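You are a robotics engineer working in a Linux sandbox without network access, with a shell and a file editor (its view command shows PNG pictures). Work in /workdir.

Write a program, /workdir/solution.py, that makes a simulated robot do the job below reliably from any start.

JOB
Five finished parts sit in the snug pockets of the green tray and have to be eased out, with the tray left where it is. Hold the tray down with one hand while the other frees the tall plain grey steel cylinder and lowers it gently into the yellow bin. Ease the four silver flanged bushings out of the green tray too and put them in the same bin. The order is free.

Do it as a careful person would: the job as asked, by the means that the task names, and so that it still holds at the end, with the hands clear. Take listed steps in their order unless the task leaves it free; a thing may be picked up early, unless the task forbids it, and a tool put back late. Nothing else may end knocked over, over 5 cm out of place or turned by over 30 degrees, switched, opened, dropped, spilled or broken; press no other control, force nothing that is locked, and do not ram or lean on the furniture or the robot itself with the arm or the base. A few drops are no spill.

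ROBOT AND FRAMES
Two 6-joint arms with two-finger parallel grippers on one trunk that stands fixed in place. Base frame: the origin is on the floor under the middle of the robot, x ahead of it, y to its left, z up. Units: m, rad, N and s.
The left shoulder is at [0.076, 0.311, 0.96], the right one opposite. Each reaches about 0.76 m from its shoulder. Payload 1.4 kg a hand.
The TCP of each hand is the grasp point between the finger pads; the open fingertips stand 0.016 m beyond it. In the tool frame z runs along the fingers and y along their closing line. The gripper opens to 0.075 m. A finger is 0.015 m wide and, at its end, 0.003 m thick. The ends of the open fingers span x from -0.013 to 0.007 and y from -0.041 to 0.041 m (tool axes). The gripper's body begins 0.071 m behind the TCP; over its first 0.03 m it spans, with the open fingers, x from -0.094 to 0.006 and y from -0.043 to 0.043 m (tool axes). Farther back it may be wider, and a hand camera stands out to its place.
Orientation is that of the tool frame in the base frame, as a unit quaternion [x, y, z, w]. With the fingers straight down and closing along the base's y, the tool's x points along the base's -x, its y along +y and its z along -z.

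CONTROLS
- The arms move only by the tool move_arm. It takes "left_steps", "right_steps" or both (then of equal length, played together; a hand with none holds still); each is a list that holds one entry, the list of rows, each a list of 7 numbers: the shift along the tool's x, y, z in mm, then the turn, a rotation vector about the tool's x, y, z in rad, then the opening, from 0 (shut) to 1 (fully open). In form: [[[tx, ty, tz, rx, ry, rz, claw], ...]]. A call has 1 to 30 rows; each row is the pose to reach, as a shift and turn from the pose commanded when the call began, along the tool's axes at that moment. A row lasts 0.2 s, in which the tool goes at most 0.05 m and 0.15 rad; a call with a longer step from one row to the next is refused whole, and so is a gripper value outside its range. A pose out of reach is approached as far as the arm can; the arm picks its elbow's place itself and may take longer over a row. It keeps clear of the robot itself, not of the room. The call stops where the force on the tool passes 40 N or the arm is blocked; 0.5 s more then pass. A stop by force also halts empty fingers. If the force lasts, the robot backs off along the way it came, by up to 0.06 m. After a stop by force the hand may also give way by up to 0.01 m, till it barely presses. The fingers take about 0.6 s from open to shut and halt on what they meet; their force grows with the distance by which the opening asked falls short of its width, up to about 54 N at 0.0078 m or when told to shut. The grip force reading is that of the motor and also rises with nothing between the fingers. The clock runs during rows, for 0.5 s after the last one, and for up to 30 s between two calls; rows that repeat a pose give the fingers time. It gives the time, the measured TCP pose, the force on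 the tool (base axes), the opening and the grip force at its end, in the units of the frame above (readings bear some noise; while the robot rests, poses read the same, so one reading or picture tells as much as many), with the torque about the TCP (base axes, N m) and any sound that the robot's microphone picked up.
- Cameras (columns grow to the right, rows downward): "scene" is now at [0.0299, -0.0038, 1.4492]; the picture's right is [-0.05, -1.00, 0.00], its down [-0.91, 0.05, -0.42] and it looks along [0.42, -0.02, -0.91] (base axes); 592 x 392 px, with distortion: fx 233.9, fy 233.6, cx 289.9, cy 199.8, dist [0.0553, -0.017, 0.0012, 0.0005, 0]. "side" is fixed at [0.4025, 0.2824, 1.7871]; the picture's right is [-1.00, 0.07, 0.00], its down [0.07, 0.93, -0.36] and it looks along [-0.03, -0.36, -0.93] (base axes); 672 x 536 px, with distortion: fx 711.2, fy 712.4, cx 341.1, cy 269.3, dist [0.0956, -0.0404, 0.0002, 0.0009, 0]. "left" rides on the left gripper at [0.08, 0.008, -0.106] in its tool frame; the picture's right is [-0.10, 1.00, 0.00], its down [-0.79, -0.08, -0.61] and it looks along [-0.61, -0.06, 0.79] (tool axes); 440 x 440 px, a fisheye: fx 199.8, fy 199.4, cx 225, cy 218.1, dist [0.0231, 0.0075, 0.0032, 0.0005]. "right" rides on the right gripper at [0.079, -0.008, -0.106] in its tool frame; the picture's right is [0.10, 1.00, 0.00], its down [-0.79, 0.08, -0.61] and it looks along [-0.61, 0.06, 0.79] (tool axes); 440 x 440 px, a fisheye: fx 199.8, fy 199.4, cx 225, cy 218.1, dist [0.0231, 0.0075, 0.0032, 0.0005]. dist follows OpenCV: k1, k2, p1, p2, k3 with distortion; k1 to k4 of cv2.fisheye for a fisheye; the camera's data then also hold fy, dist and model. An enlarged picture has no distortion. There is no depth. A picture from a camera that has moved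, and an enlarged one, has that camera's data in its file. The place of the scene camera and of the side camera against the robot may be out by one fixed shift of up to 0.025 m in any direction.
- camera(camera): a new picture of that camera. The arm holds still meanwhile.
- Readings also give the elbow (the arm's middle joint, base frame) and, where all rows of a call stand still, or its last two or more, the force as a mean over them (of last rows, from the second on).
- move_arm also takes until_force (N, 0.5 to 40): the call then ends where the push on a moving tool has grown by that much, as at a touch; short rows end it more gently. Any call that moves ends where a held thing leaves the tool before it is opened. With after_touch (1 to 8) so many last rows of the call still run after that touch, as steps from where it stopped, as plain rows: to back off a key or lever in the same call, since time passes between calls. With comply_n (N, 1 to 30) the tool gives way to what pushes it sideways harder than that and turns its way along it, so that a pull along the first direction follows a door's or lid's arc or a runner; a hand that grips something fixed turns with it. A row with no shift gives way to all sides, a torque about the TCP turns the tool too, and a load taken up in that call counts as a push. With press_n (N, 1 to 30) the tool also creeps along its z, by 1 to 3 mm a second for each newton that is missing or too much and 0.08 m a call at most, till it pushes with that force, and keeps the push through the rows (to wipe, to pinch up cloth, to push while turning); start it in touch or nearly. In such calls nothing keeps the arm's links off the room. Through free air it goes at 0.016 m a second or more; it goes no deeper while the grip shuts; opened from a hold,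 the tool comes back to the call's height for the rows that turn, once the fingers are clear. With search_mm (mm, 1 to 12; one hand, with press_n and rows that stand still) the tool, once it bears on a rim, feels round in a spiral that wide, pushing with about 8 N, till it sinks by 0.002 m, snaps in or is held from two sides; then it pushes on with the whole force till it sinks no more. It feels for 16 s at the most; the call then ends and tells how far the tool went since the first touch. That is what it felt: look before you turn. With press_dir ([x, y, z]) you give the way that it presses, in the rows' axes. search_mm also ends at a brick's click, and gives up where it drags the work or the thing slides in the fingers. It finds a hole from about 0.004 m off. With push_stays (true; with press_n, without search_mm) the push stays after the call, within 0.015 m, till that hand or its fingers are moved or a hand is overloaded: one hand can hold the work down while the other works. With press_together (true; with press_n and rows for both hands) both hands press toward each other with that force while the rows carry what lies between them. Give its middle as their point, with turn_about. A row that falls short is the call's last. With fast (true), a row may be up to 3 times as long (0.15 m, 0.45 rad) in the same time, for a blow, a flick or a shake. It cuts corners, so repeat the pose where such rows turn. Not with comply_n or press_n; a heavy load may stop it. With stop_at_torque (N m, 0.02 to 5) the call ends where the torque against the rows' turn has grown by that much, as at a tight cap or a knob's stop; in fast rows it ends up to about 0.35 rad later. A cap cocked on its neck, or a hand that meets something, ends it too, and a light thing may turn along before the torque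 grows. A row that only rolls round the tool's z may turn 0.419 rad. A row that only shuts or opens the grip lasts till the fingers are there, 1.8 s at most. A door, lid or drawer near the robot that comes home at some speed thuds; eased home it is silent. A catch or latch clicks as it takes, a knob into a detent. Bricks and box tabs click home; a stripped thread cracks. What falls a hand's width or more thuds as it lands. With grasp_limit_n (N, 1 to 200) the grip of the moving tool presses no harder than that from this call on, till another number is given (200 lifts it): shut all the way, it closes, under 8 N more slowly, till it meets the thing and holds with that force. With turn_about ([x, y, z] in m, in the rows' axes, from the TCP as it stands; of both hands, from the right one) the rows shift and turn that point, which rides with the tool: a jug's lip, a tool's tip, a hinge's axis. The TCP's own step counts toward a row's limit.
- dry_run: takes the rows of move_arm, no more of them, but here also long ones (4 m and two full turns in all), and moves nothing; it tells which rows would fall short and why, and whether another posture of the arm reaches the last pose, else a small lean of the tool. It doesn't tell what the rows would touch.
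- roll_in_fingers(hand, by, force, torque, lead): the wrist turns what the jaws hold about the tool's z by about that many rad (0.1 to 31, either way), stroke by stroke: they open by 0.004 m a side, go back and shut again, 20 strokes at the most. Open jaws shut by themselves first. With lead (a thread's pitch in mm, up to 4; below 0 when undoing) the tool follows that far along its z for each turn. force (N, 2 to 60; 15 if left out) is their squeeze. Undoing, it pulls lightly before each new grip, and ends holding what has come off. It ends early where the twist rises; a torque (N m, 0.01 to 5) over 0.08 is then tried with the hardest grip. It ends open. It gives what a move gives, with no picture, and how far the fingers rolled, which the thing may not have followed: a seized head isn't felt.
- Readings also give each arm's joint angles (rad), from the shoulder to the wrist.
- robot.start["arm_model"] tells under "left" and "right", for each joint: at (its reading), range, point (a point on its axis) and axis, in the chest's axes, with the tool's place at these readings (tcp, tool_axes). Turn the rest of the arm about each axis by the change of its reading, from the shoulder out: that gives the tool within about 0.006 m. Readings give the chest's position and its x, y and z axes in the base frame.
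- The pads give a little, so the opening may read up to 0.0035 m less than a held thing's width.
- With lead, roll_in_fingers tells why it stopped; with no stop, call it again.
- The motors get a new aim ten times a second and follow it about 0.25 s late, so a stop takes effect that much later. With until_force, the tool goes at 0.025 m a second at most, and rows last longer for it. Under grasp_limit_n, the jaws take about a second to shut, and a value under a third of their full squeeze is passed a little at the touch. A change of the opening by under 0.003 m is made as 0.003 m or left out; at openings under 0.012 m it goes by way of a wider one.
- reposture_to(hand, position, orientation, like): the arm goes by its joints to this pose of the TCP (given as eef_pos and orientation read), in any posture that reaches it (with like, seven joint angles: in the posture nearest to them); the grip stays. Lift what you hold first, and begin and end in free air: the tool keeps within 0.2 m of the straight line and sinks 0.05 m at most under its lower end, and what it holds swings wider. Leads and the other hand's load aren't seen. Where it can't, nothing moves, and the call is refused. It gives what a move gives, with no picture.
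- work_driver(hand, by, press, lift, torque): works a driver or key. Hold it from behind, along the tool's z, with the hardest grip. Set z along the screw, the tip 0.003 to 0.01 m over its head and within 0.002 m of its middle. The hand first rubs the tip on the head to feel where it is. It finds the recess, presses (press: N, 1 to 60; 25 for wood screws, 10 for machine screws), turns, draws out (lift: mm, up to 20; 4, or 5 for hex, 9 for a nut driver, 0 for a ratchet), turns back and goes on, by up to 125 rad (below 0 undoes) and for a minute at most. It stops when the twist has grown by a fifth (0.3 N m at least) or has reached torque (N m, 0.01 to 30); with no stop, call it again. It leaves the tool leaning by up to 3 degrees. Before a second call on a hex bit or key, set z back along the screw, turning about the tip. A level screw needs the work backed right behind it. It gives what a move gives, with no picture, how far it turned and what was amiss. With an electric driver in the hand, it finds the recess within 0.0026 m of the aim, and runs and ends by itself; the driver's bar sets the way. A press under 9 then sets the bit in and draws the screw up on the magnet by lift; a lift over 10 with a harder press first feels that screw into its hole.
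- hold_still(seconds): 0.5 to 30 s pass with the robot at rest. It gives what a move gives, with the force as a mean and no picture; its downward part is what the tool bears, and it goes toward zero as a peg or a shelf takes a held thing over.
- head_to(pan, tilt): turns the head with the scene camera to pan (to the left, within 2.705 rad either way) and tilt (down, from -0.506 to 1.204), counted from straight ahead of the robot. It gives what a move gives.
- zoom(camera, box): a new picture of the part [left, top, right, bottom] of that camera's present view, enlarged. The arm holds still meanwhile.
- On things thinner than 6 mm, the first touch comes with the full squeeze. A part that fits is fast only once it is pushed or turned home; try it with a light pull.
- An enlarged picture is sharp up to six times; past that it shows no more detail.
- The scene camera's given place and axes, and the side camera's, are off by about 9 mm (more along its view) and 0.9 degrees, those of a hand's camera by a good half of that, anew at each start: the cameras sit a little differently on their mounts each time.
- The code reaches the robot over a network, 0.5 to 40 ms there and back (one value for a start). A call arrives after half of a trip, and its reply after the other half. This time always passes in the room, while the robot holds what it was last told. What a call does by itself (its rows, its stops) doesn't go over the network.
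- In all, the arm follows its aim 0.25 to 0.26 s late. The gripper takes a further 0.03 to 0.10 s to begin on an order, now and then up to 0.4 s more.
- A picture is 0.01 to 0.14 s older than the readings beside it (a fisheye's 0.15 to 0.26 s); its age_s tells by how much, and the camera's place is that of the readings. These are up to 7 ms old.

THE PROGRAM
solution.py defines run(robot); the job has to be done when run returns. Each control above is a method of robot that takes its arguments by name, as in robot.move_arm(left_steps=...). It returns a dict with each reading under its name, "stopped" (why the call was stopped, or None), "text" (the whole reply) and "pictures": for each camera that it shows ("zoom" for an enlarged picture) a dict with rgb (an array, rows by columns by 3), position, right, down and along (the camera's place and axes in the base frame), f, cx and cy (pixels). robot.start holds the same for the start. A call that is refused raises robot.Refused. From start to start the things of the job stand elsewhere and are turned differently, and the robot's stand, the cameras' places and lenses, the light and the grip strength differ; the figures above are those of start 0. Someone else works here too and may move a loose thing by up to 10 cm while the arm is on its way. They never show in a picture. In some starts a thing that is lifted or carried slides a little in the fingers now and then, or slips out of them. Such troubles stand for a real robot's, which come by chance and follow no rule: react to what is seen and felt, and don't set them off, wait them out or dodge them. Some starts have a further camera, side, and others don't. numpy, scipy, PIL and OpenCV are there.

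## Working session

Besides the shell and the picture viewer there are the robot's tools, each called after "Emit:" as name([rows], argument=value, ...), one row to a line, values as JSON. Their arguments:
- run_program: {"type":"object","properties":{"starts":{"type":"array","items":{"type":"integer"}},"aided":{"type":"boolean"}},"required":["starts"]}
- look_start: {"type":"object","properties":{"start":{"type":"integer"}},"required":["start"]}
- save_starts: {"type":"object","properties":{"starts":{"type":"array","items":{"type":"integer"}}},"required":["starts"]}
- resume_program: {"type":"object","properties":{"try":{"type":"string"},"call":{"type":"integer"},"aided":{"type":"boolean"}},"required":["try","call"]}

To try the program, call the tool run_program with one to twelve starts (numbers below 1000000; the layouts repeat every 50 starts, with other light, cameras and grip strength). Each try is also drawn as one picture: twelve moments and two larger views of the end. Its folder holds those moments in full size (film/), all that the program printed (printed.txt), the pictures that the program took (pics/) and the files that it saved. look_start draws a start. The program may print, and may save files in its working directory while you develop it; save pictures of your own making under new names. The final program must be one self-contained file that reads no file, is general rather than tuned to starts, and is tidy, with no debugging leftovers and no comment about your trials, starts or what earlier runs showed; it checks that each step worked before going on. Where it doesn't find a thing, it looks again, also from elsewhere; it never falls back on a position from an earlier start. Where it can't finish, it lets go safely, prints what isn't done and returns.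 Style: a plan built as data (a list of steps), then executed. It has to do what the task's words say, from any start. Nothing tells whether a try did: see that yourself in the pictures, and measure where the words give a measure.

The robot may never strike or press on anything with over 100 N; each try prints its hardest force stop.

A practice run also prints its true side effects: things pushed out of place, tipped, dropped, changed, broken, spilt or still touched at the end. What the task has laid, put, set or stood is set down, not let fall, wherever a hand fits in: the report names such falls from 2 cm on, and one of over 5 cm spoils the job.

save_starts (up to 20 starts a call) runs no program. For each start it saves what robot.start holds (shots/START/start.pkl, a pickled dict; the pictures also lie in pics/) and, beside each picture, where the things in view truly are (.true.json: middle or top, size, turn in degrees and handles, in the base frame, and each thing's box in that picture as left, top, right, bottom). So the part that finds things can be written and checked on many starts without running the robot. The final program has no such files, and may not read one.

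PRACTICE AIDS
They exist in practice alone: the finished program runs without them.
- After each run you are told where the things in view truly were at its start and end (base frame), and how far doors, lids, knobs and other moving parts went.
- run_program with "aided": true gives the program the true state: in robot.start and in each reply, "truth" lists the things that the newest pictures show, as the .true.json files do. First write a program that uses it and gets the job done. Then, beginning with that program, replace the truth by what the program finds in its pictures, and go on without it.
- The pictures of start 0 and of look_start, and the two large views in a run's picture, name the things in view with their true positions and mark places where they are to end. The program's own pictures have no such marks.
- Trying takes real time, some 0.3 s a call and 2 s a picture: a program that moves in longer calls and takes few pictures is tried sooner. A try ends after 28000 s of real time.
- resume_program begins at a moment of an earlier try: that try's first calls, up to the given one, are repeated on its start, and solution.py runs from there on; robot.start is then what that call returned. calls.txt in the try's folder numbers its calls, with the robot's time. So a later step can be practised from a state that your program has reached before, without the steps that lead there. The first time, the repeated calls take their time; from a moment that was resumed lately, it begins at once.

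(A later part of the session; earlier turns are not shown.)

```bash
cd /workdir/src; cat p5_work.py debug.py
```

```text
# ------------------------------------------------------------------ moving and looking

PRESS = 6.0                          # N with which the tray is held down
BRISK, STEADY, GENTLE = 0.035, 0.012, 0.004   # m a row
FINGER_BOX = [115, 125, 335, 345]    # the fingers in a hand's picture
HEAD_POSES = [(-0.05, 1.05), (0.4, 1.1), (-0.5, 1.05), (0.0, 0.8)]


def rest_pose(hand, wide=False):
    side = SIDE[hand]
    return frame([0.07, 0.53 * side, 1.03] if wide else [0.2, 0.46 * side, 1.02], attitude((1.5 if wide else 0.8) * side, 0))


class Body:
    """Drives the arms and takes pictures, and keeps the belief up to date."""

    def __init__(self, robot):
        self.robot, self.belief, self.parts = robot, Belief(), []
        self.arms = {hand: Arm() for hand in SIDE}
        self.planner = Planner(self.belief, self.arms, self.parts)
        self.overview = None
        self.note(robot.start)

    def note(self, reply):
        for hand, arm in self.arms.items():
            if f"{hand}_eef_pos" in reply:
                axes = Rotation.from_quat(reply[f"{hand}_orientation"]).as_matrix()
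                arm.joints, arm.gap = angles(hand, frame(reply[f"{hand}_eef_pos"], axes)), reply[f"{hand}_finger_gap"]

    def call(self, control, **arguments):
        try:
            reply = getattr(self.robot, control)(**arguments)
        except self.robot.Refused as refusal:
            raise Setback(f"{control} was refused: {refusal}") from refusal
        self.note(reply)
        return reply

    def tool(self, hand):
        return self.belief.tool(hand, self.arms[hand].joints)

    def reposture(self, hand, pose):
        """Commands a pose outright, after which the rows of move_arm count from it."""
        self.call("reposture_to", hand=hand, position=pose[:3, 3].tolist(),
                  orientation=Rotation.from_matrix(pose[:3, :3]).as_quat().tolist())
        self.arms[hand].aim = pose

    def command(self, hand, poses):
        """Plays commanded poses, one a row."""
        arm = self.arms[hand]
        for batch in np.array_split(poses, math.ceil(len(poses) / 30)):
            rows = [[*(offset(arm.aim, pose) * [1000, 1000, 1000, 1, 1, 1]).tolist(), arm.opening / FULL_OPENING]
                    for pose in batch]
            reply = self.call("move_arm", **{f"{hand}_steps": [rows]})
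            arm.aim = batch[-1]
            trouble = reply["stopped"] or next((key for key in reply if "out of reach" in key), None)
            if trouble:
                arm.aim = chain(hand, arm.joints)[0]
                self.reposture(hand, arm.aim)
                raise Setback(f"the {hand} arm stopped short: {trouble}")

    def drive(self, hand, corners, pace):
        """Moves through joint angles, leading the soft joints by what load and friction take away."""
        arm = self.arms[hand]
        track = [arm.joints]
        for corner in corners:
            line = chain(hand, np.linspace(track[-1], corner, 9))[0]
            steps = np.array([offset(a, b) for a, b in itertools.pairwise(line)])
            rows = math.ceil(8 * max(norm(steps[:, :3], axis=1).max(), 0.3 * norm(steps[:, 3:], axis=1).max(), 1e-6) / pace)
            share = np.r_[0.3, 0.65, np.ones(rows), 0.65, 0.3] if pace > STEADY else np.ones(rows)
            track += list(track[-1] + (corner - track[-1]) * (share.cumsum() / share.sum())[:, None])
        track = np.array(track)
        direction = np.clip(np.diff(track, axis=0) / 0.0006, -1, 1)
        sag = np.array([leverage(hand, q) for q in track[1:]]) * arm.load / STIFFNESS
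        aims = track[1:] + sag + STICTION * direction
        aims = np.vstack([np.linspace(angles(hand, arm.aim), aims[0], 3)[1:-1], aims, aims[-1]])
        aims[:, 2] = aims[:, 2].clip(BEND + 0.15)
        gone = norm(track[-1] - track[0])
        self.belief.doubt(hand, np.array([0.004] * 3 + [0.012] * 3 + [0.002] * 3) * min(1.0, 0.15 + gone))
        self.command(hand, chain(hand, aims)[0])

    def slide(self, hand, pose, pace):
        """Moves the tool along a straight line to its true pose."""
        start = self.tool(hand)
        step = offset(start, pose)
        shares = np.linspace(0, 1, 2 + int(norm(step[:3]) / 0.02))[1:]
        corners = self.belief.joints(hand, np.array([start @ nudge(step * share) for share in shares]))
        self.drive(hand, corners.clip(JOINT_LOW - [0, 0, 0.15, 0.05, 0.1, 0.05], JOINT_HIGH + 0.05), pace)

    def travel(self, hand, joints):
        """Goes through free air, and looks round before it dips below the bin's rim."""
        arm = self.arms[hand]
        corners = self.planner.way(hand, joints)
        dips = np.flatnonzero(np.diff(1 * self.planner.low_near_bin(hand, np.vstack([arm.joints, corners]))) > 0)
        for number, leg in enumerate(np.split(corners, dips)):
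            if number:
                self.watch()
            if len(leg):
                self.drive(hand, leg, BRISK * (0.7 if arm.part else 1))

    def set_fingers(self, hand, opening, rows=1):
        arm = self.arms[hand]
        if opening != arm.opening:
            arm.opening = opening
            self.command(hand, np.array([arm.aim] * rows))

    def picture(self, camera, box=None):
        reply = self.call("zoom", camera=camera, box=box) if box else self.call("camera", camera=camera)
        picture = Picture(camera, reply["pictures"]["zoom" if box else camera])
        if camera in self.arms:
            arm = self.arms[camera]
            picture.joints, picture.mount, picture.gap = arm.joints, arm.mount, arm.gap
        covers = [self.belief.balls(hand, arm.joints, arm.gap) for hand, arm in self.arms.items()]
        centres, radii = [c[0] for c, _ in covers], [r + 0.003 for _, r in covers]
        feet = [(self.tool(hand) @ arm.foot, arm.part.kind) for hand, arm in self.arms.items() if arm.part]
        feet += [(frame(self.belief.place(part)), part.kind) for part in self.parts if part.on == "tray"]
        for foot, kind in feet:
            centres.append(carry(foot, vec(0, 0, np.array([0.4, 0.75]) * kind.height)))
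            radii.append([kind.width * 0.55] * 2)
        centres, radii = carry(inv(self.belief.camera(picture)), np.vstack(centres)), np.concatenate(radii)
        apart = norm(centres, axis=1) > radii + 0.03
        picture.screens = centres[apart], radii[apart]
        return picture

    def expected(self, picture, name):
        return inv(self.belief.camera(picture)) @ self.belief.thing(name)

    def close_up(self, picture, points, border=6):
        """An enlarged picture of these points of the room."""
        pixels = picture.pixels(carry(inv(self.belief.camera(picture)), points))
        limit = np.array(picture.rgb.shape[1::-1])
        box = np.r_[(pixels.min(0) - border).clip(0, limit - 20), (pixels.max(0) + border).clip(20, limit)]
        return self.picture(picture.camera, box.astype(int).tolist())

    def observe(self, picture, name):
        """Learns from the tray or the bin in a picture; tells whether it was seen."""
        expected = self.expected(picture, name)
        near = [expected] + guesses(picture, name, expected, 0.03, np.radians([-5, 0, 5]), 1)
        sighting = sight(picture, name, near, least=20, share=0.72)
        if sighting and self.belief.learn(picture, name, sighting, gate=60):
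            return True
        sighting = sight(picture, name, near + guesses(picture, name, expected, 0.125, np.radians(range(-40, 41, 8)), 5))
        if not sighting:
            return False
        if self.belief.learn(picture, name, sighting, gate=60):
            return True
        return self.belief.learn_moved(picture, name, sighting)

    def look(self, camera, *names):
        """Looks for these things; gives the names of those seen, and fails if one has been moved."""
        if camera == "scene":
            around = [carry(self.belief.thing(name), lattice([-0.17, 0.17], [-0.17, 0.17], [0.03])) for name in names]
            picture = self.close_up(self.overview, np.vstack(around))
        else:
            picture = self.picture(camera)
        self.belief.moved.clear()
        seen = {name for name in names if self.observe(picture, name)}
        if self.belief.moved:
            raise Setback(f"the {self.belief.moved.pop()} has been moved")
        return seen

    def watch(self):
        """Makes sure, by whichever camera sees them, that tray and bin still stand where they did."""
        unseen = {"tray", "bin"}
        for camera in ("scene", *SIDE):
            if "bin" in unseen:
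                unseen -= self.look(camera, *sorted(unseen, reverse=True))


# ------------------------------------------------------------------ the steps of the job

class Worker(Body):
    def fold_back(self):
        """Raises the hands from where they stand, parks them, and measures their cameras' places."""
        self.finger_views = {}
        for hand, arm in self.arms.items():
            arm.aim = chain(hand, arm.joints)[0]
            arm.mount = inv(arm.aim) @ Picture(hand, self.robot.start["pictures"][hand]).pose
            self.command(hand, raised(arm.aim, np.linspace(0, max(0, 1.02 - arm.aim[2, 3]), 7)))
            self.finger_views[hand] = [self.picture(hand, FINGER_BOX)]
            self.reposture(hand, rest_pose(hand))
            self.finger_views[hand].append(self.picture(hand, FINGER_BOX))

    def find_from_head(self, picture, name):
        """Searches the whole bench for the tray or the bin; gives an enlarged picture of it, or None."""
        middle = self.expected(picture, "bench") @ frame([0.4, 0, 0])
        for guess in guesses(picture, name, middle, 0.55, np.radians(range(0, 180, 10)), 1):
            self.belief.put(name, self.belief.camera(picture) @ guess)
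            view = self.close_up(picture, carry(self.belief.thing(name), lattice([-0.15, 0.15], [-0.15, 0.15], [0.03])))
            poses = guesses(view, name, self.expected(view, name), 0.04, np.radians(range(-20, 21, 4)), 3)
            sighting = sight(view, name, poses + [pose @ frame(rotation=turn(UP * np.pi)) for pose in poses if name == "bin"])
            if sighting and self.belief.learn_moved(view, name, sighting):
                return view
        return None

    def find_things(self):
        """Finds tray and bin with the head's camera, turning the head and drawing the arms back if need be."""
        for attempt, (pan, tilt) in enumerate(HEAD_POSES):
            if attempt == 1:
                for hand in SIDE:
                    self.reposture(hand, rest_pose(hand, wide=True))
            self.call("head_to", pan=pan, tilt=tilt)
            self.belief.doubt("scene", [0.005] * 6)
            self.overview = self.picture("scene")
            views = [self.find_from_head(self.overview, name) for name in ("tray", "bin")]
            if all(views):
                self.tray_views = views[:1]
                self.planner.fence_off_background()
                return
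        raise Setback("the tray and the bin are not both in sight")

    def inspect(self):
        """Lets each hand look at tray and bin to learn its own errors, and finds what is in which pocket."""
        for hand, arm in self.arms.items():
            names = ["tray", "bin"] if hand == "left" else ["bin", "tray"]
            for name in names:
                for joints in self.planner.viewpoints(hand, self.belief.thing(name)[:3, 3])[:3]:
                    self.travel(hand, joints)
                    if len(self.finger_views[hand]) < 3:
                        self.finger_views[hand].append(self.picture(hand, FINGER_BOX))
                        arm.mount = camera_mount(self.finger_views[hand], arm.mount)
                    picture = self.picture(hand)
                    if self.observe(picture, name):
                        self.tray_views += [picture] * (name == "tray")
                        break
            self.park(hand)
        cylinder, bushings = pocket_contents([(view, self.expected(view, "tray")) for view in self.tray_views])
        if len(bushings) != 4:
            raise Setback(f"{len(bushings)} bushings are seen in the tray")
        self.parts += [Part(CYLINDER, "tray", cylinder)] + [Part(BUSHING, "tray", pocket) for pocket in bushings]
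        self.find_bench_spots()

    def find_bench_spots(self):
        """Bare spots of the bench beside and behind the tray, where a part can wait."""
        tray = self.belief.thing("tray")
        behind = -np.sign(carry(inv(tray), np.zeros(3))[1])
        bin_at = (inv(tray) @ self.belief.thing("bin"))[0, 3]
        spots = carry(tray, lattice(np.arange(-0.1, abs(bin_at), 0.025) * np.sign(bin_at), np.arange(-0.05, 0.11, 0.025) * behind, [0]))
        self.planner.bench_spots = spots * [1, 1, 0]

    def park(self, hand):
        self.rise(hand)
        joints = angles(hand, rest_pose(hand))
        if norm(joints - self.arms[hand].joints) > 0.1:
            self.travel(hand, joints)

    def rise(self, hand):
        """Takes a hand straight up from where it came down."""
        arm = self.arms[hand]
        if arm.stance:
            top = (self.belief.thing(arm.stance.thing) @ arm.stance.pose)[2, 3] + arm.stance.rise
            arm.load = max(arm.load, 0)
            self.slide(hand, raised(self.tool(hand), max(0, top - self.tool(hand)[2, 3])), STEADY)
            arm.stance = None

    def come_down(self, stance, pose, heights):
        """Brings a hand over its stance and lowers it by stages, correcting by sight at each."""
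        hand, landmark = stance.hand, "bin" if stance.thing == "bin" else "tray"

        def goal(height):
            return raised(self.belief.thing(stance.thing) @ pose, height)

        self.travel(hand, self.belief.joints(hand, goal(stance.rise)))
        self.watch()
        if not self.look(hand, landmark):
            raise Setback(f"the {hand} hand does not see the {landmark}")
        self.slide(hand, goal(stance.rise), STEADY)
        self.arms[hand].stance = stance
        for height in heights:
            self.slide(hand, goal(height), STEADY)
            self.look(hand, landmark)
            if norm((self.tool(hand) - goal(height))[:2, 3]) > 0.002:
                self.slide(hand, goal(height), GENTLE)
        return goal

    def hold_tray(self, stance):
        hand, arm = stance.hand, self.arms[stance.hand]
        self.rise(hand)
        self.set_fingers(hand, 0.0)
        goal = self.come_down(stance, stance.pose, [0.02])
        self.slide(hand, goal(0), GENTLE)
        arm.load = -PRESS
        self.slide(hand, goal(-0.001), GENTLE)
        if abs(self.tool(hand)[2, 3] - goal(0)[2, 3]) > 0.006:
            raise Setback(f"the {hand} hand does not bear on the pocket's floor")

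    def pick(self, part, stance):
        hand, arm = stance.hand, self.arms[stance.hand]
        self.rise(hand)
        self.set_fingers(hand, part.kind.opening if part.on == "tray" else FULL_OPENING)
        goal = self.come_down(stance, stance.pose, [part.kind.height - part.kind.tips + 0.008])
        self.slide(hand, goal(0), GENTLE)
        if norm(offset(self.tool(hand), goal(0))[:3]) > 0.0015:
            self.slide(hand, goal(0), GENTLE)
        self.set_fingers(hand, 0.0, rows=3)
        if abs(arm.gap - part.kind.width) > 0.005:
            raise Setback(f"the {hand} hand missed the {part.kind.name}")
        start = self.tool(hand)
        arm.part, arm.foot, arm.load = part, inv(start) @ frame(self.belief.place(part)), part.kind.weight
        part.on, arm.tilt = "hand", stance.tilt
        self.slide(hand, raised(start, 0.024), GENTLE * 0.6)
        self.rise(hand)

    def put(self, stance):
        hand, arm = stance.hand, self.arms[stance.hand]
        part = arm.part
        foot = stance.pose @ arm.foot
        pose = frame(stance.spot - foot[:3, 3] + UP * part.kind.radius * norm(foot[:2, 2])) @ stance.pose
        goal = self.come_down(stance, pose, [0.08, 0.025] if stance.thing == "bin" else [0.025])
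        for height in (0.012, 0.004, 0.0, -0.004, -0.008, -0.012, -0.016):
            self.slide(hand, goal(height), GENTLE * 0.6)
            if self.tool(hand)[2, 3] - goal(height)[2, 3] > 0.004:
                break
        arm.load = 0.0
        self.slide(hand, self.tool(hand), GENTLE)
        part.on, part.spot = stance.thing, carry(inv(self.belief.thing(stance.thing)) @ self.tool(hand) @ arm.foot, np.zeros(3))
        part.spot[2] = stance.spot[2]
        arm.part = None
        self.set_fingers(hand, part.kind.opening, rows=3)
        self.rise(hand)

    def take(self, part):
        """Picks a part up; from the tray, while the other hand holds that down."""
        self.watch()
        hold, grip, _ = self.planner.route(part)
        helper = self.arms[OTHER[grip.hand]]
        if not (hold and helper.load < 0 and helper.stance.pose is hold.pose):
            if hold:
                self.park(grip.hand)
                self.hold_tray(hold)
            else:
                self.park(OTHER[grip.hand])
        self.pick(part, grip)

    def set_down(self, part):
        """Puts the part in hand into the bin, or on the bench if it cannot get there in this grip."""
        hand = next(hand for hand, arm in self.arms.items() if arm.part is part)
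        self.watch()
        goal = self.planner.destinations(part, hand).get((hand, self.arms[hand].tilt))
        if not goal:
            self.park(OTHER[hand])
            raise Setback(f"there is no room to set the {part.kind.name} down")
        self.put(goal)

    def deliver(self, kind):
        """Takes the next part of this kind into the bin."""
        box = self.belief.thing("bin")[:3, 3]
        part = min((p for p in self.parts if p.kind is kind and p.on != "bin"),
                   key=lambda p: norm(self.belief.place(p) - box) if p.on == "tray" else 0)
        while part.on != "bin":
            {"tray": self.take, "bench": self.take, "hand": self.set_down}[part.on](part)

    def recover(self):
        """Lifts every hand that was on its way down."""
        for hand, arm in self.arms.items():
            if arm.part and arm.gap < 0.01:
                self.picture("scene"); self.picture(hand); raise RuntimeError("slip")
            if arm.load >= 0:
                self.rise(hand)

    def clear_hands(self):
        for hand in SIDE:
            self.park(hand)


Step = namedtuple("Step", "title action arguments")


def make_plan():
    return [Step("fold the arms back", Worker.fold_back, ()),
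            Step("find the tray and the bin", Worker.find_things, ()),
            Step("inspect the tray and the bin", Worker.inspect, ()),
            Step("put the steel cylinder into the bin", Worker.deliver, (CYLINDER,)),
            *[Step(f"put bushing {n} into the bin", Worker.deliver, (BUSHING,)) for n in (1, 2, 3, 4)],
            Step("take the hands clear", Worker.clear_hands, ())]


def run(robot):
    worker = Worker(robot)
    for step in make_plan():
        for _ in range(5):
            try:
                worker.recover()
                step.action(worker, *step.arguments)
                break
            except Setback as setback:
                print(f"{step.title}: {setback}")
        else:
            return


# ---- DEBUG
import pickle, time, traceback, copy
np.set_printoptions(precision=1, suppress=True, linewidth=220)
LOG, CALLS, SEEN = [], [], []
def D(*a): LOG.append(f"{len(CALLS):3d} " + " ".join(str(x) for x in a))
def wrap(cls, name):
    def deco(f):
        old = getattr(cls, name); setattr(cls, name, lambda self, *a, **k: f(old, self, *a, **k))
    return deco
@wrap(Body, "call")
def _(old, s, control, **k):
    r = old(s, control, **k); CALLS.append((control, "", k, r))
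    if r.get("stopped") or any("reach" in x for x in r) or "sound" in r["text"] or "heard" in r["text"]: D("!!", r["text"][:1500] if r.get("stopped") else [(a, b) for a, b in r.items() if not a.startswith(("left_", "right_", "text", "pict", "chest", "head", "truth"))])
    if "truth" in r and control in ("camera",):
        now = {}
        for t in r["truth"]:
            if t["name"] in ("steel blank", "flanged bushing", "parts bin") or t["name"] == "pocket tray" and t["size"][1] > .1:
                key = (t["name"][:3], tuple(t["centre"]), t.get("yaw") if t["name"][0] == "p" else None, t.get("tilt"))
                if key not in s.__dict__.setdefault("_t", set()): s._t.add(key); D("   TRUTH", key)
    return r
@wrap(Body, "slide")
def _(old, s, hand, pose, pace):
    old(s, hand, pose, pace); r = CALLS[-1][3]
    D("  slide", hand, "z %.1f" % ((pose[2, 3] - s.belief.thing("bench")[2, 3]) * 1000), "err", (s.tool(hand)[:3, 3] - pose[:3, 3]) * 1000, "defl", ((angles(hand, s.arms[hand].aim) - s.arms[hand].joints) * 1000).round(), "F", r[hand + "_contact_force"], "gap", s.arms[hand].gap)
@wrap(Body, "travel")
def _(old, s, hand, q):
    old(s, hand, q); D(" travel", hand, "t", CALLS[-1][3]["t"], "err", (s.tool(hand)[:3, 3] - s.belief.tool(hand, q)[:3, 3]) * 1000, "gap", s.arms[hand].gap)
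@wrap(Belief, "learn")
def _(old, s, picture, name, sighting, **k):
    c0 = inv(s.thing(name)) @ s.camera(picture); t0 = s.thing(name); ok = old(s, picture, name, sighting, **k); c1 = inv(s.thing(name)) @ s.camera(picture)
    m = inv(picture.mount) if picture.mount is not None else np.eye(4)
    D("   learn", picture.camera, name, ok, sighting.matched, "%.2f" % sighting.share, "news", ((inv(sighting.pose) @ m)[:3, 3] - (c0 @ m)[:3, 3]) * 1000, "left", ((inv(sighting.pose) @ m)[:3, 3] - (c1 @ m)[:3, 3]) * 1000, "thing", (s.thing(name)[:3, 3] - t0[:3, 3]) * 1000)
    return ok
@wrap(Body, "observe")
def _(old, s, picture, name, *a, **k):
    e = s.expected(picture, name); ok = old(s, picture, name, *a, **k)
    if not ok: D("   NOT SEEN", picture.camera, name)
    SEEN.append(dict(call=picture.n, name=name, ok=ok, before=e, after=s.expected(picture, name), screens=picture.screens, world=s.belief.camera(picture), mount=picture.mount, bench=s.belief.thing("bench"),
                     parts=[(p.kind.name, p.on, s.belief.place(p) if p.on in ("tray", "bin", "bench") else None) for p in s.parts], foot={h: a.foot for h, a in s.arms.items() if a.part}))
    return ok
@wrap(Body, "picture")
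def _(old, s, *a, **k):
    p = old(s, *a, **k); p.n = len(CALLS); return p
@wrap(Planner, "route")
def _(old, s, part, *a):
    t0 = time.process_time(); out = old(s, part, *a)
    D("ROUTE", part.kind.name, part.on, *[f"| {x.hand} {x.thing} {x.spot * 1000} tilt {np.degrees(x.tilt):.0f} side {np.degrees(x.pose[2, 1]):.0f} cost {x.cost:.1f}" for x in out if x], "%.1fs" % (time.process_time() - t0))
    return out
_init = Setback.__init__
def _i(s, *a): D("SETBACK", *a); _init(s, *a)
Setback.__init__ = _i
_run = run
def run(robot):
    try: _run(robot)
    except Exception: D(traceback.format_exc()); print(traceback.format_exc()[-200:])
    open("dbg.txt", "w").write("\n".join(LOG) + "\n"); pickle.dump((robot.start, CALLS), open("log.pkl", "wb")); pickle.dump(SEEN, open("seen.pkl", "wb"))
```

Emit:
run_program(starts=[4,6,7,8,9,10,11,12,16,19,21,23], aided=true)

```text
start 4: the program ran to its end; ended at 26 s after 30 calls; force stops 0; side effects: none; picture: runs/018_start4/film.png
truly, at the start (base frame, m): pocket tray middle [0.57, 0.175, 0.723], turned -90.0 degrees; steel blank middle [0.545, 0.099, 0.749], turned -90.0 degrees; parts bin middle [0.525, -0.176, 0.777], turned -93.0 degrees; flanged bushing middle [0.545, 0.2, 0.732], turned -90.0 degrees; flanged bushing middle [0.595, 0.2, 0.732], turned -90.0 degrees; flanged bushing middle [0.595, 0.15, 0.732], turned -90.0 degrees; flanged bushing middle [0.595, 0.251, 0.732], turned -90.0 degrees; bench scale tare button middle [0.689, -0.315, 0.734], slid to -0.0 (shut 0.0, open 0.002); bench scale middle [0.775, -0.26, 0.724], turned -90.0 degrees
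truly, at the end (base frame, m): pocket tray middle [0.57, 0.175, 0.723], turned -90.0 degrees; steel blank middle [0.545, 0.099, 0.749], turned -90.0 degrees; parts bin middle [0.525, -0.176, 0.777], turned -93.0 degrees; flanged bushing middle [0.545, 0.2, 0.732], turned -90.0 degrees; flanged bushing middle [0.595, 0.2, 0.732], turned -90.0 degrees; flanged bushing middle [0.595, 0.15, 0.732], turned -90.0 degrees; flanged bushing middle [0.595, 0.251, 0.732], turned -90.0 degrees; bench scale tare button middle [0.689, -0.315, 0.734], slid to -0.0 (shut 0.0, open 0.002)
truly, parts that move: bench scale tare button slides from 0 (shut) to 2 (open) mm: -0 at the start, -0 to -0 on the way, -0 at the end
fold the arms back: the right arm stopped short: right hand out of reach, approached as far as the arm can
fold the arms back: the right arm stopped short: right hand out of reach, approached as far as the arm can
fold the arms back: the right arm stopped short: right hand out of reach, approached as far as the arm can
fold the arms back: the right arm stopped short: right hand out of reach, approached as far as the arm can
fold the arms back: the right arm stopped short: right hand out of reach, approached as far as the arm can

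start 6: the program ran to its end; ended at 104 s after 92 calls; force stops 0; side effects: pack tray is still touched; picture: runs/018_start6/film.png
truly, at the start (base frame, m): pocket tray middle [0.57, 0.07, 0.723], turned -90.0 degrees; steel blank middle [0.545, -0.006, 0.749], turned -90.0 degrees; parts bin middle [0.497, -0.228, 0.777], turned 154.0 degrees; flanged bushing middle [0.545, 0.095, 0.732], turned -90.0 degrees; flanged bushing middle [0.595, 0.095, 0.732], turned -90.0 degrees; flanged bushing middle [0.595, 0.045, 0.732], turned -90.0 degrees; flanged bushing middle [0.595, 0.146, 0.732], turned -90.0 degrees
truly, at the end (base frame, m): pocket tray middle [0.571, 0.069, 0.723], turned -90.0 degrees; steel blank middle [0.545, -0.006, 0.749], turned -90.0 degrees; parts bin middle [0.529, -0.301, 0.777], turned 154.0 degrees; flanged bushing middle [0.545, 0.095, 0.732], turned -90.0 degrees; flanged bushing middle [0.596, 0.094, 0.732], turned -90.0 degrees; flanged bushing middle [0.596, 0.044, 0.732], turned -90.0 degrees; flanged bushing middle [0.596, 0.145, 0.732], turned -90.0 degrees; reject tray middle [0.707, 0.41, 0.735], turned -90.0 degrees; marker pen middle [0.85, -0.07, 0.724], turned -82.0 degrees; hex key middle [0.91, -0.09, 0.717], turned -102.0 degrees; bench scale middle [0.775, -0.36, 0.724], turned -90.0 degrees; bench scale tare button middle [0.689, -0.415, 0.734], slid to -0.0 (shut 0.0, open 0.002)
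truly, parts that move: bench scale tare button slides from 0 (shut) to 2 (open) mm: -0 at the start, -0 to -0 on the way, -0 at the end
put the steel cylinder into the bin: the right hand does not see the tray
put the steel cylinder into the bin: the bin has been moved
put the steel cylinder into the bin: the right hand does not see the tray
put the steel cylinder into the bin: the right hand does not see the tray
put the steel cylinder into the bin: the right hand does not see the tray

start 7: the program ran to its end; ended at 429 s after 249 calls; force stops 0; side effects: none; picture: runs/018_start7/film.png
truly, at the start (base frame, m): pocket tray middle [0.487, 0.08, 0.723], turned -90.0 degrees; steel blank middle [0.462, 0.004, 0.749], turned -90.0 degrees; parts bin middle [0.451, -0.293, 0.777], turned -114.0 degrees; flanged bushing middle [0.462, 0.105, 0.732], turned -90.0 degrees; flanged bushing middle [0.512, 0.105, 0.732], turned -90.0 degrees; flanged bushing middle [0.512, 0.055, 0.732], turned -90.0 degrees; flanged bushing middle [0.512, 0.156, 0.732], turned -90.0 degrees
truly, at the end (base frame, m): pocket tray middle [0.49, 0.076, 0.723], turned -91.0 degrees; steel blank middle [0.414, -0.313, 0.749], turned -41.0 degrees; parts bin middle [0.451, -0.293, 0.777], turned -114.0 degrees; flanged bushing middle [0.434, -0.246, 0.732], turned 175.0 degrees; flanged bushing middle [0.499, -0.351, 0.732], turned 153.0 degrees; flanged bushing middle [0.521, -0.303, 0.732], turned -157.0 degrees; flanged bushing middle [0.378, -0.279, 0.732], turned -161.0 degrees
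truly, parts that move: bench scale tare button slides from 0 (shut) to 2 (open) mm: -0 at the start, -0 to -0 on the way, -0 at the end; gauge lifting lever turns from 0 (shut) to 60 (open) degrees: 0 at the start, 0 to 0 on the way, 0 at the end; gauge power button slides from 0 (shut) to 3 (open) mm: -0 at the start, -0 to -0 on the way, -0 at the end; gauge plunger slides from 0 (shut) to 21 (open) mm: -0 at the start, -0 to -0 on the way, -0 at the end
put bushing 4 into the bin: there is no room to set the flanged bushing down

start 8: the program ran to its end; ended at 495 s after 284 calls; force stops 0; side effects: none; picture: runs/018_start8/film.png
truly, at the start (base frame, m): pocket tray middle [0.47, 0.1, 0.723], turned -90.0 degrees; steel blank middle [0.445, 0.024, 0.749], turned -90.0 degrees; parts bin middle [0.414, -0.249, 0.777], turned 104.0 degrees; flanged bushing middle [0.445, 0.125, 0.732], turned -90.0 degrees; flanged bushing middle [0.495, 0.125, 0.732], turned -90.0 degrees; flanged bushing middle [0.495, 0.075, 0.732], turned -90.0 degrees; flanged bushing middle [0.495, 0.176, 0.732], turned -90.0 degrees
truly, at the end (base frame, m): pocket tray middle [0.474, 0.098, 0.723], turned -91.0 degrees; steel blank middle [0.393, -0.271, 0.749], turned -6.0 degrees; parts bin middle [0.414, -0.249, 0.777], turned 104.0 degrees; flanged bushing middle [0.453, -0.204, 0.732], turned -124.0 degrees; flanged bushing middle [0.469, -0.27, 0.732], turned -160.0 degrees; flanged bushing middle [0.494, -0.23, 0.732], turned 179.0 degrees; flanged bushing middle [0.383, -0.222, 0.732], turned 133.0 degrees
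truly, parts that move: bench scale tare button slides from 0 (shut) to 2 (open) mm: -0 at the start, -0 to -0 on the way, -0 at the end; gauge lifting lever turns from 0 (shut) to 60 (open) degrees: 0 at the start, 0 to 0 on the way, 0 at the end; gauge power button slides from 0 (shut) to 3 (open) mm: -0 at the start, -0 to -0 on the way, -0 at the end; gauge plunger slides from 0 (shut) to 21 (open) mm: -0 at the start, -0 to -0 on the way, -0 at the end
put bushing 4 into the bin: there is no room to set the flanged bushing down

start 9: the program ran to its end; ended at 493 s after 299 calls; force stops 0; side effects: none; picture: runs/018_start9/film.png
truly, at the start (base frame, m): pocket tray middle [0.57, 0.026, 0.723], turned -90.0 degrees; steel blank middle [0.545, -0.05, 0.749], turned -90.0 degrees; parts bin middle [0.522, -0.364, 0.777], turned -100.0 degrees; flanged bushing middle [0.545, 0.051, 0.732], turned -90.0 degrees; flanged bushing middle [0.595, 0.051, 0.732], turned -90.0 degrees; flanged bushing middle [0.595, 0.001, 0.732], turned -90.0 degrees; flanged bushing middle [0.595, 0.102, 0.732], turned -90.0 degrees
truly, at the end (base frame, m): pocket tray middle [0.571, 0.026, 0.723], turned -90.0 degrees; steel blank middle [0.5, -0.361, 0.749], turned -118.0 degrees; parts bin middle [0.522, -0.364, 0.777], turned -100.0 degrees; flanged bushing middle [0.584, -0.394, 0.732], turned 173.0 degrees; flanged bushing middle [0.446, -0.367, 0.732], turned -89.0 degrees; flanged bushing middle [0.594, -0.343, 0.732], turned -135.0 degrees; flanged bushing middle [0.457, -0.316, 0.732], turned -107.0 degrees
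truly, parts that move: bench scale tare button slides from 0 (shut) to 2 (open) mm: -0 at the start, -0 to -0 on the way, -0 at the end; gauge lifting lever turns from 0 (shut) to 60 (open) degrees: 0 at the start, 0 to 0 on the way, 0 at the end; gauge power button slides from 0 (shut) to 3 (open) mm: -0 at the start, -0 to -0 on the way, -0 at the end; gauge plunger slides from 0 (shut) to 21 (open) mm: -0 at the start, -0 to -0 on the way, -0 at the end
put bushing 3 into the bin: there is no room to set the flanged bushing down
put bushing 4 into the bin: there is no room to set the flanged bushing down

start 10: the program ran to its end; ended at 113 s after 75 calls; force stops 0; side effects: none; picture: runs/018_start10/film.png
truly, at the start (base frame, m): pocket tray middle [0.57, 0.245, 0.723], turned -90.0 degrees; steel blank middle [0.545, 0.169, 0.749], turned -90.0 degrees; parts bin middle [0.491, -0.125, 0.777], turned 23.0 degrees; flanged bushing middle [0.545, 0.27, 0.732], turned -90.0 degrees; flanged bushing middle [0.595, 0.27, 0.732], turned -90.0 degrees; flanged bushing middle [0.595, 0.22, 0.732], turned -90.0 degrees; flanged bushing middle [0.595, 0.321, 0.732], turned -90.0 degrees; bench scale tare button middle [0.689, -0.315, 0.734], slid to -0.0 (shut 0.0, open 0.002); bench scale middle [0.775, -0.26, 0.724], turned -90.0 degrees
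truly, at the end (base frame, m): pocket tray middle [0.57, 0.245, 0.723], turned -90.0 degrees; steel blank middle [0.545, 0.169, 0.749], turned -90.0 degrees; parts bin middle [0.491, -0.125, 0.777], turned 23.0 degrees; flanged bushing middle [0.545, 0.27, 0.732], turned -90.0 degrees; flanged bushing middle [0.595, 0.27, 0.732], turned -90.0 degrees; flanged bushing middle [0.595, 0.22, 0.732], turned -90.0 degrees; flanged bushing middle [0.595, 0.321, 0.732], turned -90.0 degrees; reject tray middle [0.707, 0.585, 0.735], turned -90.0 degrees; marker pen middle [0.85, 0.105, 0.724], turned -82.0 degrees; hex key middle [0.91, 0.085, 0.717], turned -102.0 degrees
truly, parts that move: bench scale tare button slides from 0 (shut) to 2 (open) mm: -0 at the start, -0 to -0 on the way, -0 at the end
fold the arms back: the right arm stopped short: right hand out of reach, approached as far as the arm can
fold the arms back: the right arm stopped short: right hand out of reach, approached as far as the arm can
put the steel cylinder into the bin: the left hand does not see the tray
put the steel cylinder into the bin: the left hand does not see the tray
put the steel cylinder into the bin: the left hand does not see the tray
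put the steel cylinder into the bin: the left hand does not see the tray
put the steel cylinder into the bin: the left hand does not see the tray

start 11: the program ran to its end; ended at 26 s after 30 calls; force stops 0; side effects: none; picture: runs/018_start11/film.png
truly, at the start (base frame, m): pocket tray middle [0.47, 0.079, 0.723], turned -90.0 degrees; steel blank middle [0.445, 0.003, 0.749], turned -90.0 degrees; parts bin middle [0.396, -0.214, 0.777], turned 84.0 degrees; flanged bushing middle [0.445, 0.104, 0.732], turned -90.0 degrees; flanged bushing middle [0.495, 0.104, 0.732], turned -90.0 degrees; flanged bushing middle [0.495, 0.054, 0.732], turned -90.0 degrees; flanged bushing middle [0.495, 0.155, 0.732], turned -90.0 degrees; bench scale middle [0.675, -0.36, 0.724], turned -90.0 degrees; gauge lifting lever middle [0.835, -0.393, 0.9], turned to 0.0 degrees (shut 0.0, open 60.0)
truly, at the end (base frame, m): pocket tray middle [0.47, 0.079, 0.723], turned -90.0 degrees; steel blank middle [0.445, 0.003, 0.749], turned -90.0 degrees; parts bin middle [0.396, -0.214, 0.777], turned 84.0 degrees; flanged bushing middle [0.445, 0.104, 0.732], turned -90.0 degrees; flanged bushing middle [0.495, 0.104, 0.732], turned -90.0 degrees; flanged bushing middle [0.495, 0.054, 0.732], turned -90.0 degrees; flanged bushing middle [0.495, 0.155, 0.732], turned -90.0 degrees; bench scale middle [0.675, -0.36, 0.724], turned -90.0 degrees
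truly, parts that move: gauge lifting lever turns from 0 (shut) to 60 (open) degrees: 0 at the start, 0 to 0 on the way, 0 at the end
fold the arms back: the right arm stopped short: right hand out of reach, approached as far as the arm can
fold the arms back: the right arm stopped short: right hand out of reach, approached as far as the arm can
fold the arms back: the right arm stopped short: right hand out of reach, approached as far as the arm can
fold the arms back: the right arm stopped short: right hand out of reach, approached as far as the arm can
fold the arms back: the right arm stopped short: right hand out of reach, approached as far as the arm can

start 12: the program ran to its end; ended at 25 s after 30 calls; force stops 0; side effects: none; picture: runs/018_start12/film.png
truly, at the start (base frame, m): pocket tray middle [0.302, 0.363, 0.723], turned -45.0 degrees; steel blank middle [0.338, 0.291, 0.749], turned -45.0 degrees; parts bin middle [0.506, 0.064, 0.777], turned -45.0 degrees; flanged bushing middle [0.266, 0.363, 0.732], turned -45.0 degrees; flanged bushing middle [0.302, 0.398, 0.732], turned -45.0 degrees; flanged bushing middle [0.338, 0.363, 0.732], turned -45.0 degrees; flanged bushing middle [0.266, 0.434, 0.732], turned -45.0 degrees; reject tray middle [0.158, 0.7, 0.735], turned -45.0 degrees; marker pen middle [0.599, 0.462, 0.724], turned -37.0 degrees
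truly, at the end (base frame, m): pocket tray middle [0.302, 0.363, 0.723], turned -45.0 degrees; steel blank middle [0.338, 0.291, 0.749], turned -45.0 degrees; parts bin middle [0.506, 0.064, 0.777], turned -45.0 degrees; flanged bushing middle [0.266, 0.363, 0.732], turned -45.0 degrees; flanged bushing middle [0.302, 0.398, 0.732], turned -45.0 degrees; flanged bushing middle [0.338, 0.363, 0.732], turned -45.0 degrees; flanged bushing middle [0.266, 0.434, 0.732], turned -45.0 degrees; reject tray middle [0.158, 0.7, 0.735], turned -45.0 degrees
fold the arms back: the right arm stopped short: right hand out of reach, approached as far as the arm can
fold the arms back: the right arm stopped short: right hand out of reach, approached as far as the arm can
fold the arms back: the right arm stopped short: right hand out of reach, approached as far as the arm can
fold the arms back: the right arm stopped short: right hand out of reach, approached as far as the arm can
fold the arms back: the right arm stopped short: right hand out of reach, approached as far as the arm can

start 16: the program ran to its end; ended at 26 s after 30 calls; force stops 0; side effects: none; picture: runs/018_start16/film.png
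truly, at the start (base frame, m): pocket tray middle [0.52, 0.214, 0.723], turned -90.0 degrees; steel blank middle [0.495, 0.138, 0.749], turned -90.0 degrees; parts bin middle [0.553, -0.052, 0.777], turned 87.0 degrees; flanged bushing middle [0.495, 0.239, 0.732], turned -90.0 degrees; flanged bushing middle [0.545, 0.239, 0.732], turned -90.0 degrees; flanged bushing middle [0.545, 0.189, 0.732], turned -90.0 degrees; flanged bushing middle [0.545, 0.29, 0.732], turned -90.0 degrees; bench scale tare button middle [0.639, -0.315, 0.734], slid to -0.0 (shut 0.0, open 0.002); bench scale middle [0.725, -0.26, 0.724], turned -90.0 degrees
truly, at the end (base frame, m): pocket tray middle [0.52, 0.214, 0.723], turned -90.0 degrees; steel blank middle [0.495, 0.138, 0.749], turned -90.0 degrees; parts bin middle [0.553, -0.052, 0.777], turned 87.0 degrees; flanged bushing middle [0.495, 0.239, 0.732], turned -90.0 degrees; flanged bushing middle [0.545, 0.239, 0.732], turned -90.0 degrees; flanged bushing middle [0.545, 0.189, 0.732], turned -90.0 degrees; flanged bushing middle [0.545, 0.29, 0.732], turned -90.0 degrees; bench scale tare button middle [0.639, -0.315, 0.734], slid to -0.0 (shut 0.0, open 0.002); bench scale middle [0.725, -0.26, 0.724], turned -90.0 degrees
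truly, parts that move: bench scale tare button slides from 0 (shut) to 2 (open) mm: -0 at the start, -0 to -0 on the way, -0 at the end
fold the arms back: the right arm stopped short: right hand out of reach, approached as far as the arm can
fold the arms back: the right arm stopped short: right hand out of reach, approached as far as the arm can
fold the arms back: the right arm stopped short: right hand out of reach, approached as far as the arm can
fold the arms back: the right arm stopped short: right hand out of reach, approached as far as the arm can
fold the arms back: the right arm stopped short: right hand out of reach, approached as far as the arm can

start 19: the program ran to its end; ended at 56 s after 98 calls; force stops 0; side effects: none; picture: runs/018_start19/film.png
truly, at the start (base frame, m): pocket tray middle [0.57, 0.048, 0.723], turned -90.0 degrees; steel blank middle [0.545, -0.028, 0.749], turned -90.0 degrees; parts bin middle [0.537, -0.205, 0.777], turned -10.0 degrees; flanged bushing middle [0.545, 0.073, 0.732], turned -90.0 degrees; flanged bushing middle [0.595, 0.073, 0.732], turned -90.0 degrees; flanged bushing middle [0.595, 0.023, 0.732], turned -90.0 degrees; flanged bushing middle [0.595, 0.124, 0.732], turned -90.0 degrees
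truly, at the end (base frame, m): pocket tray middle [0.57, 0.048, 0.723], turned -90.0 degrees; steel blank middle [0.545, -0.028, 0.749], turned -90.0 degrees; parts bin middle [0.537, -0.205, 0.777], turned -10.0 degrees; flanged bushing middle [0.545, 0.073, 0.732], turned -90.0 degrees; flanged bushing middle [0.595, 0.073, 0.732], turned -90.0 degrees; flanged bushing middle [0.595, 0.023, 0.732], turned -90.0 degrees; flanged bushing middle [0.595, 0.124, 0.732], turned -90.0 degrees
find the tray and the bin: the tray and the bin are not both in sight
find the tray and the bin: the tray and the bin are not both in sight
find the tray and the bin: the tray and the bin are not both in sight
find the tray and the bin: the tray and the bin are not both in sight
find the tray and the bin: the tray and the bin are not both in sight

start 21: the program ran to its end; ended at 25 s after 30 calls; force stops 0; side effects: none; picture: runs/018_start21/film.png
truly, at the start (base frame, m): pocket tray middle [0.52, 0.142, 0.723], turned -90.0 degrees; steel blank middle [0.495, 0.066, 0.749], turned -90.0 degrees; parts bin middle [0.494, -0.094, 0.777], turned -69.0 degrees; flanged bushing middle [0.495, 0.167, 0.732], turned -90.0 degrees; flanged bushing middle [0.545, 0.167, 0.732], turned -90.0 degrees; flanged bushing middle [0.545, 0.117, 0.732], turned -90.0 degrees; flanged bushing middle [0.545, 0.218, 0.732], turned -90.0 degrees; bench scale tare button middle [0.639, -0.365, 0.734], slid to -0.0 (shut 0.0, open 0.002); bench scale middle [0.725, -0.31, 0.724], turned -90.0 degrees
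truly, at the end (base frame, m): pocket tray middle [0.52, 0.142, 0.723], turned -90.0 degrees; steel blank middle [0.495, 0.066, 0.749], turned -90.0 degrees; parts bin middle [0.494, -0.094, 0.777], turned -69.0 degrees; flanged bushing middle [0.495, 0.167, 0.732], turned -90.0 degrees; flanged bushing middle [0.545, 0.167, 0.732], turned -90.0 degrees; flanged bushing middle [0.545, 0.117, 0.732], turned -90.0 degrees; flanged bushing middle [0.545, 0.218, 0.732], turned -90.0 degrees; bench scale tare button middle [0.639, -0.365, 0.734], slid to -0.0 (shut 0.0, open 0.002); bench scale middle [0.725, -0.31, 0.724], turned -90.0 degrees
truly, parts that move: bench scale tare button slides from 0 (shut) to 2 (open) mm: -0 at the start, -0 to -0 on the way, -0 at the end
fold the arms back: the right arm stopped short: right hand out of reach, approached as far as the arm can
fold the arms back: the right arm stopped short: right hand out of reach, approached as far as the arm can
fold the arms back: the right arm stopped short: right hand out of reach, approached as far as the arm can
fold the arms back: the right arm stopped short: right hand out of reach, approached as far as the arm can
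fold the arms back: the right arm stopped short: right hand out of reach, approached as far as the arm can

start 23: the program ran to its end; ended at 25 s after 30 calls; force stops 0; side effects: none; picture: runs/018_start23/film.png
truly, at the start (base frame, m): pocket tray middle [0.52, 0.206, 0.723], turned -90.0 degrees; steel blank middle [0.495, 0.13, 0.749], turned -90.0 degrees; parts bin middle [0.477, -0.003, 0.777], turned -97.0 degrees; flanged bushing middle [0.495, 0.231, 0.732], turned -90.0 degrees; flanged bushing middle [0.545, 0.231, 0.732], turned -90.0 degrees; flanged bushing middle [0.545, 0.181, 0.732], turned -90.0 degrees; flanged bushing middle [0.545, 0.282, 0.732], turned -90.0 degrees; bench scale tare button middle [0.639, -0.315, 0.734], slid to -0.0 (shut 0.0, open 0.002); bench scale middle [0.725, -0.26, 0.724], turned -90.0 degrees
truly, at the end (base frame, m): pocket tray middle [0.52, 0.206, 0.723], turned -90.0 degrees; steel blank middle [0.495, 0.13, 0.749], turned -90.0 degrees; parts bin middle [0.477, -0.003, 0.777], turned -97.0 degrees; flanged bushing middle [0.495, 0.231, 0.732], turned -90.0 degrees; flanged bushing middle [0.545, 0.231, 0.732], turned -90.0 degrees; flanged bushing middle [0.545, 0.181, 0.732], turned -90.0 degrees; flanged bushing middle [0.545, 0.282, 0.732], turned -90.0 degrees; bench scale tare button middle [0.639, -0.315, 0.734], slid to -0.0 (shut 0.0, open 0.002); bench scale middle [0.725, -0.26, 0.724], turned -90.0 degrees
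truly, parts that move: bench scale tare button slides from 0 (shut) to 2 (open) mm: -0 at the start, -0 to -0 on the way, -0 at the end
fold the arms back: the right arm stopped short: right hand out of reach, approached as far as the arm can
fold the arms back: the right arm stopped short: right hand out of reach, approached as far as the arm can
fold the arms back: the right arm stopped short: right hand out of reach, approached as far as the arm can
fold the arms back: the right arm stopped short: right hand out of reach, approached as far as the arm can
fold the arms back: the right arm stopped short: right hand out of reach, approached as far as the arm can
```

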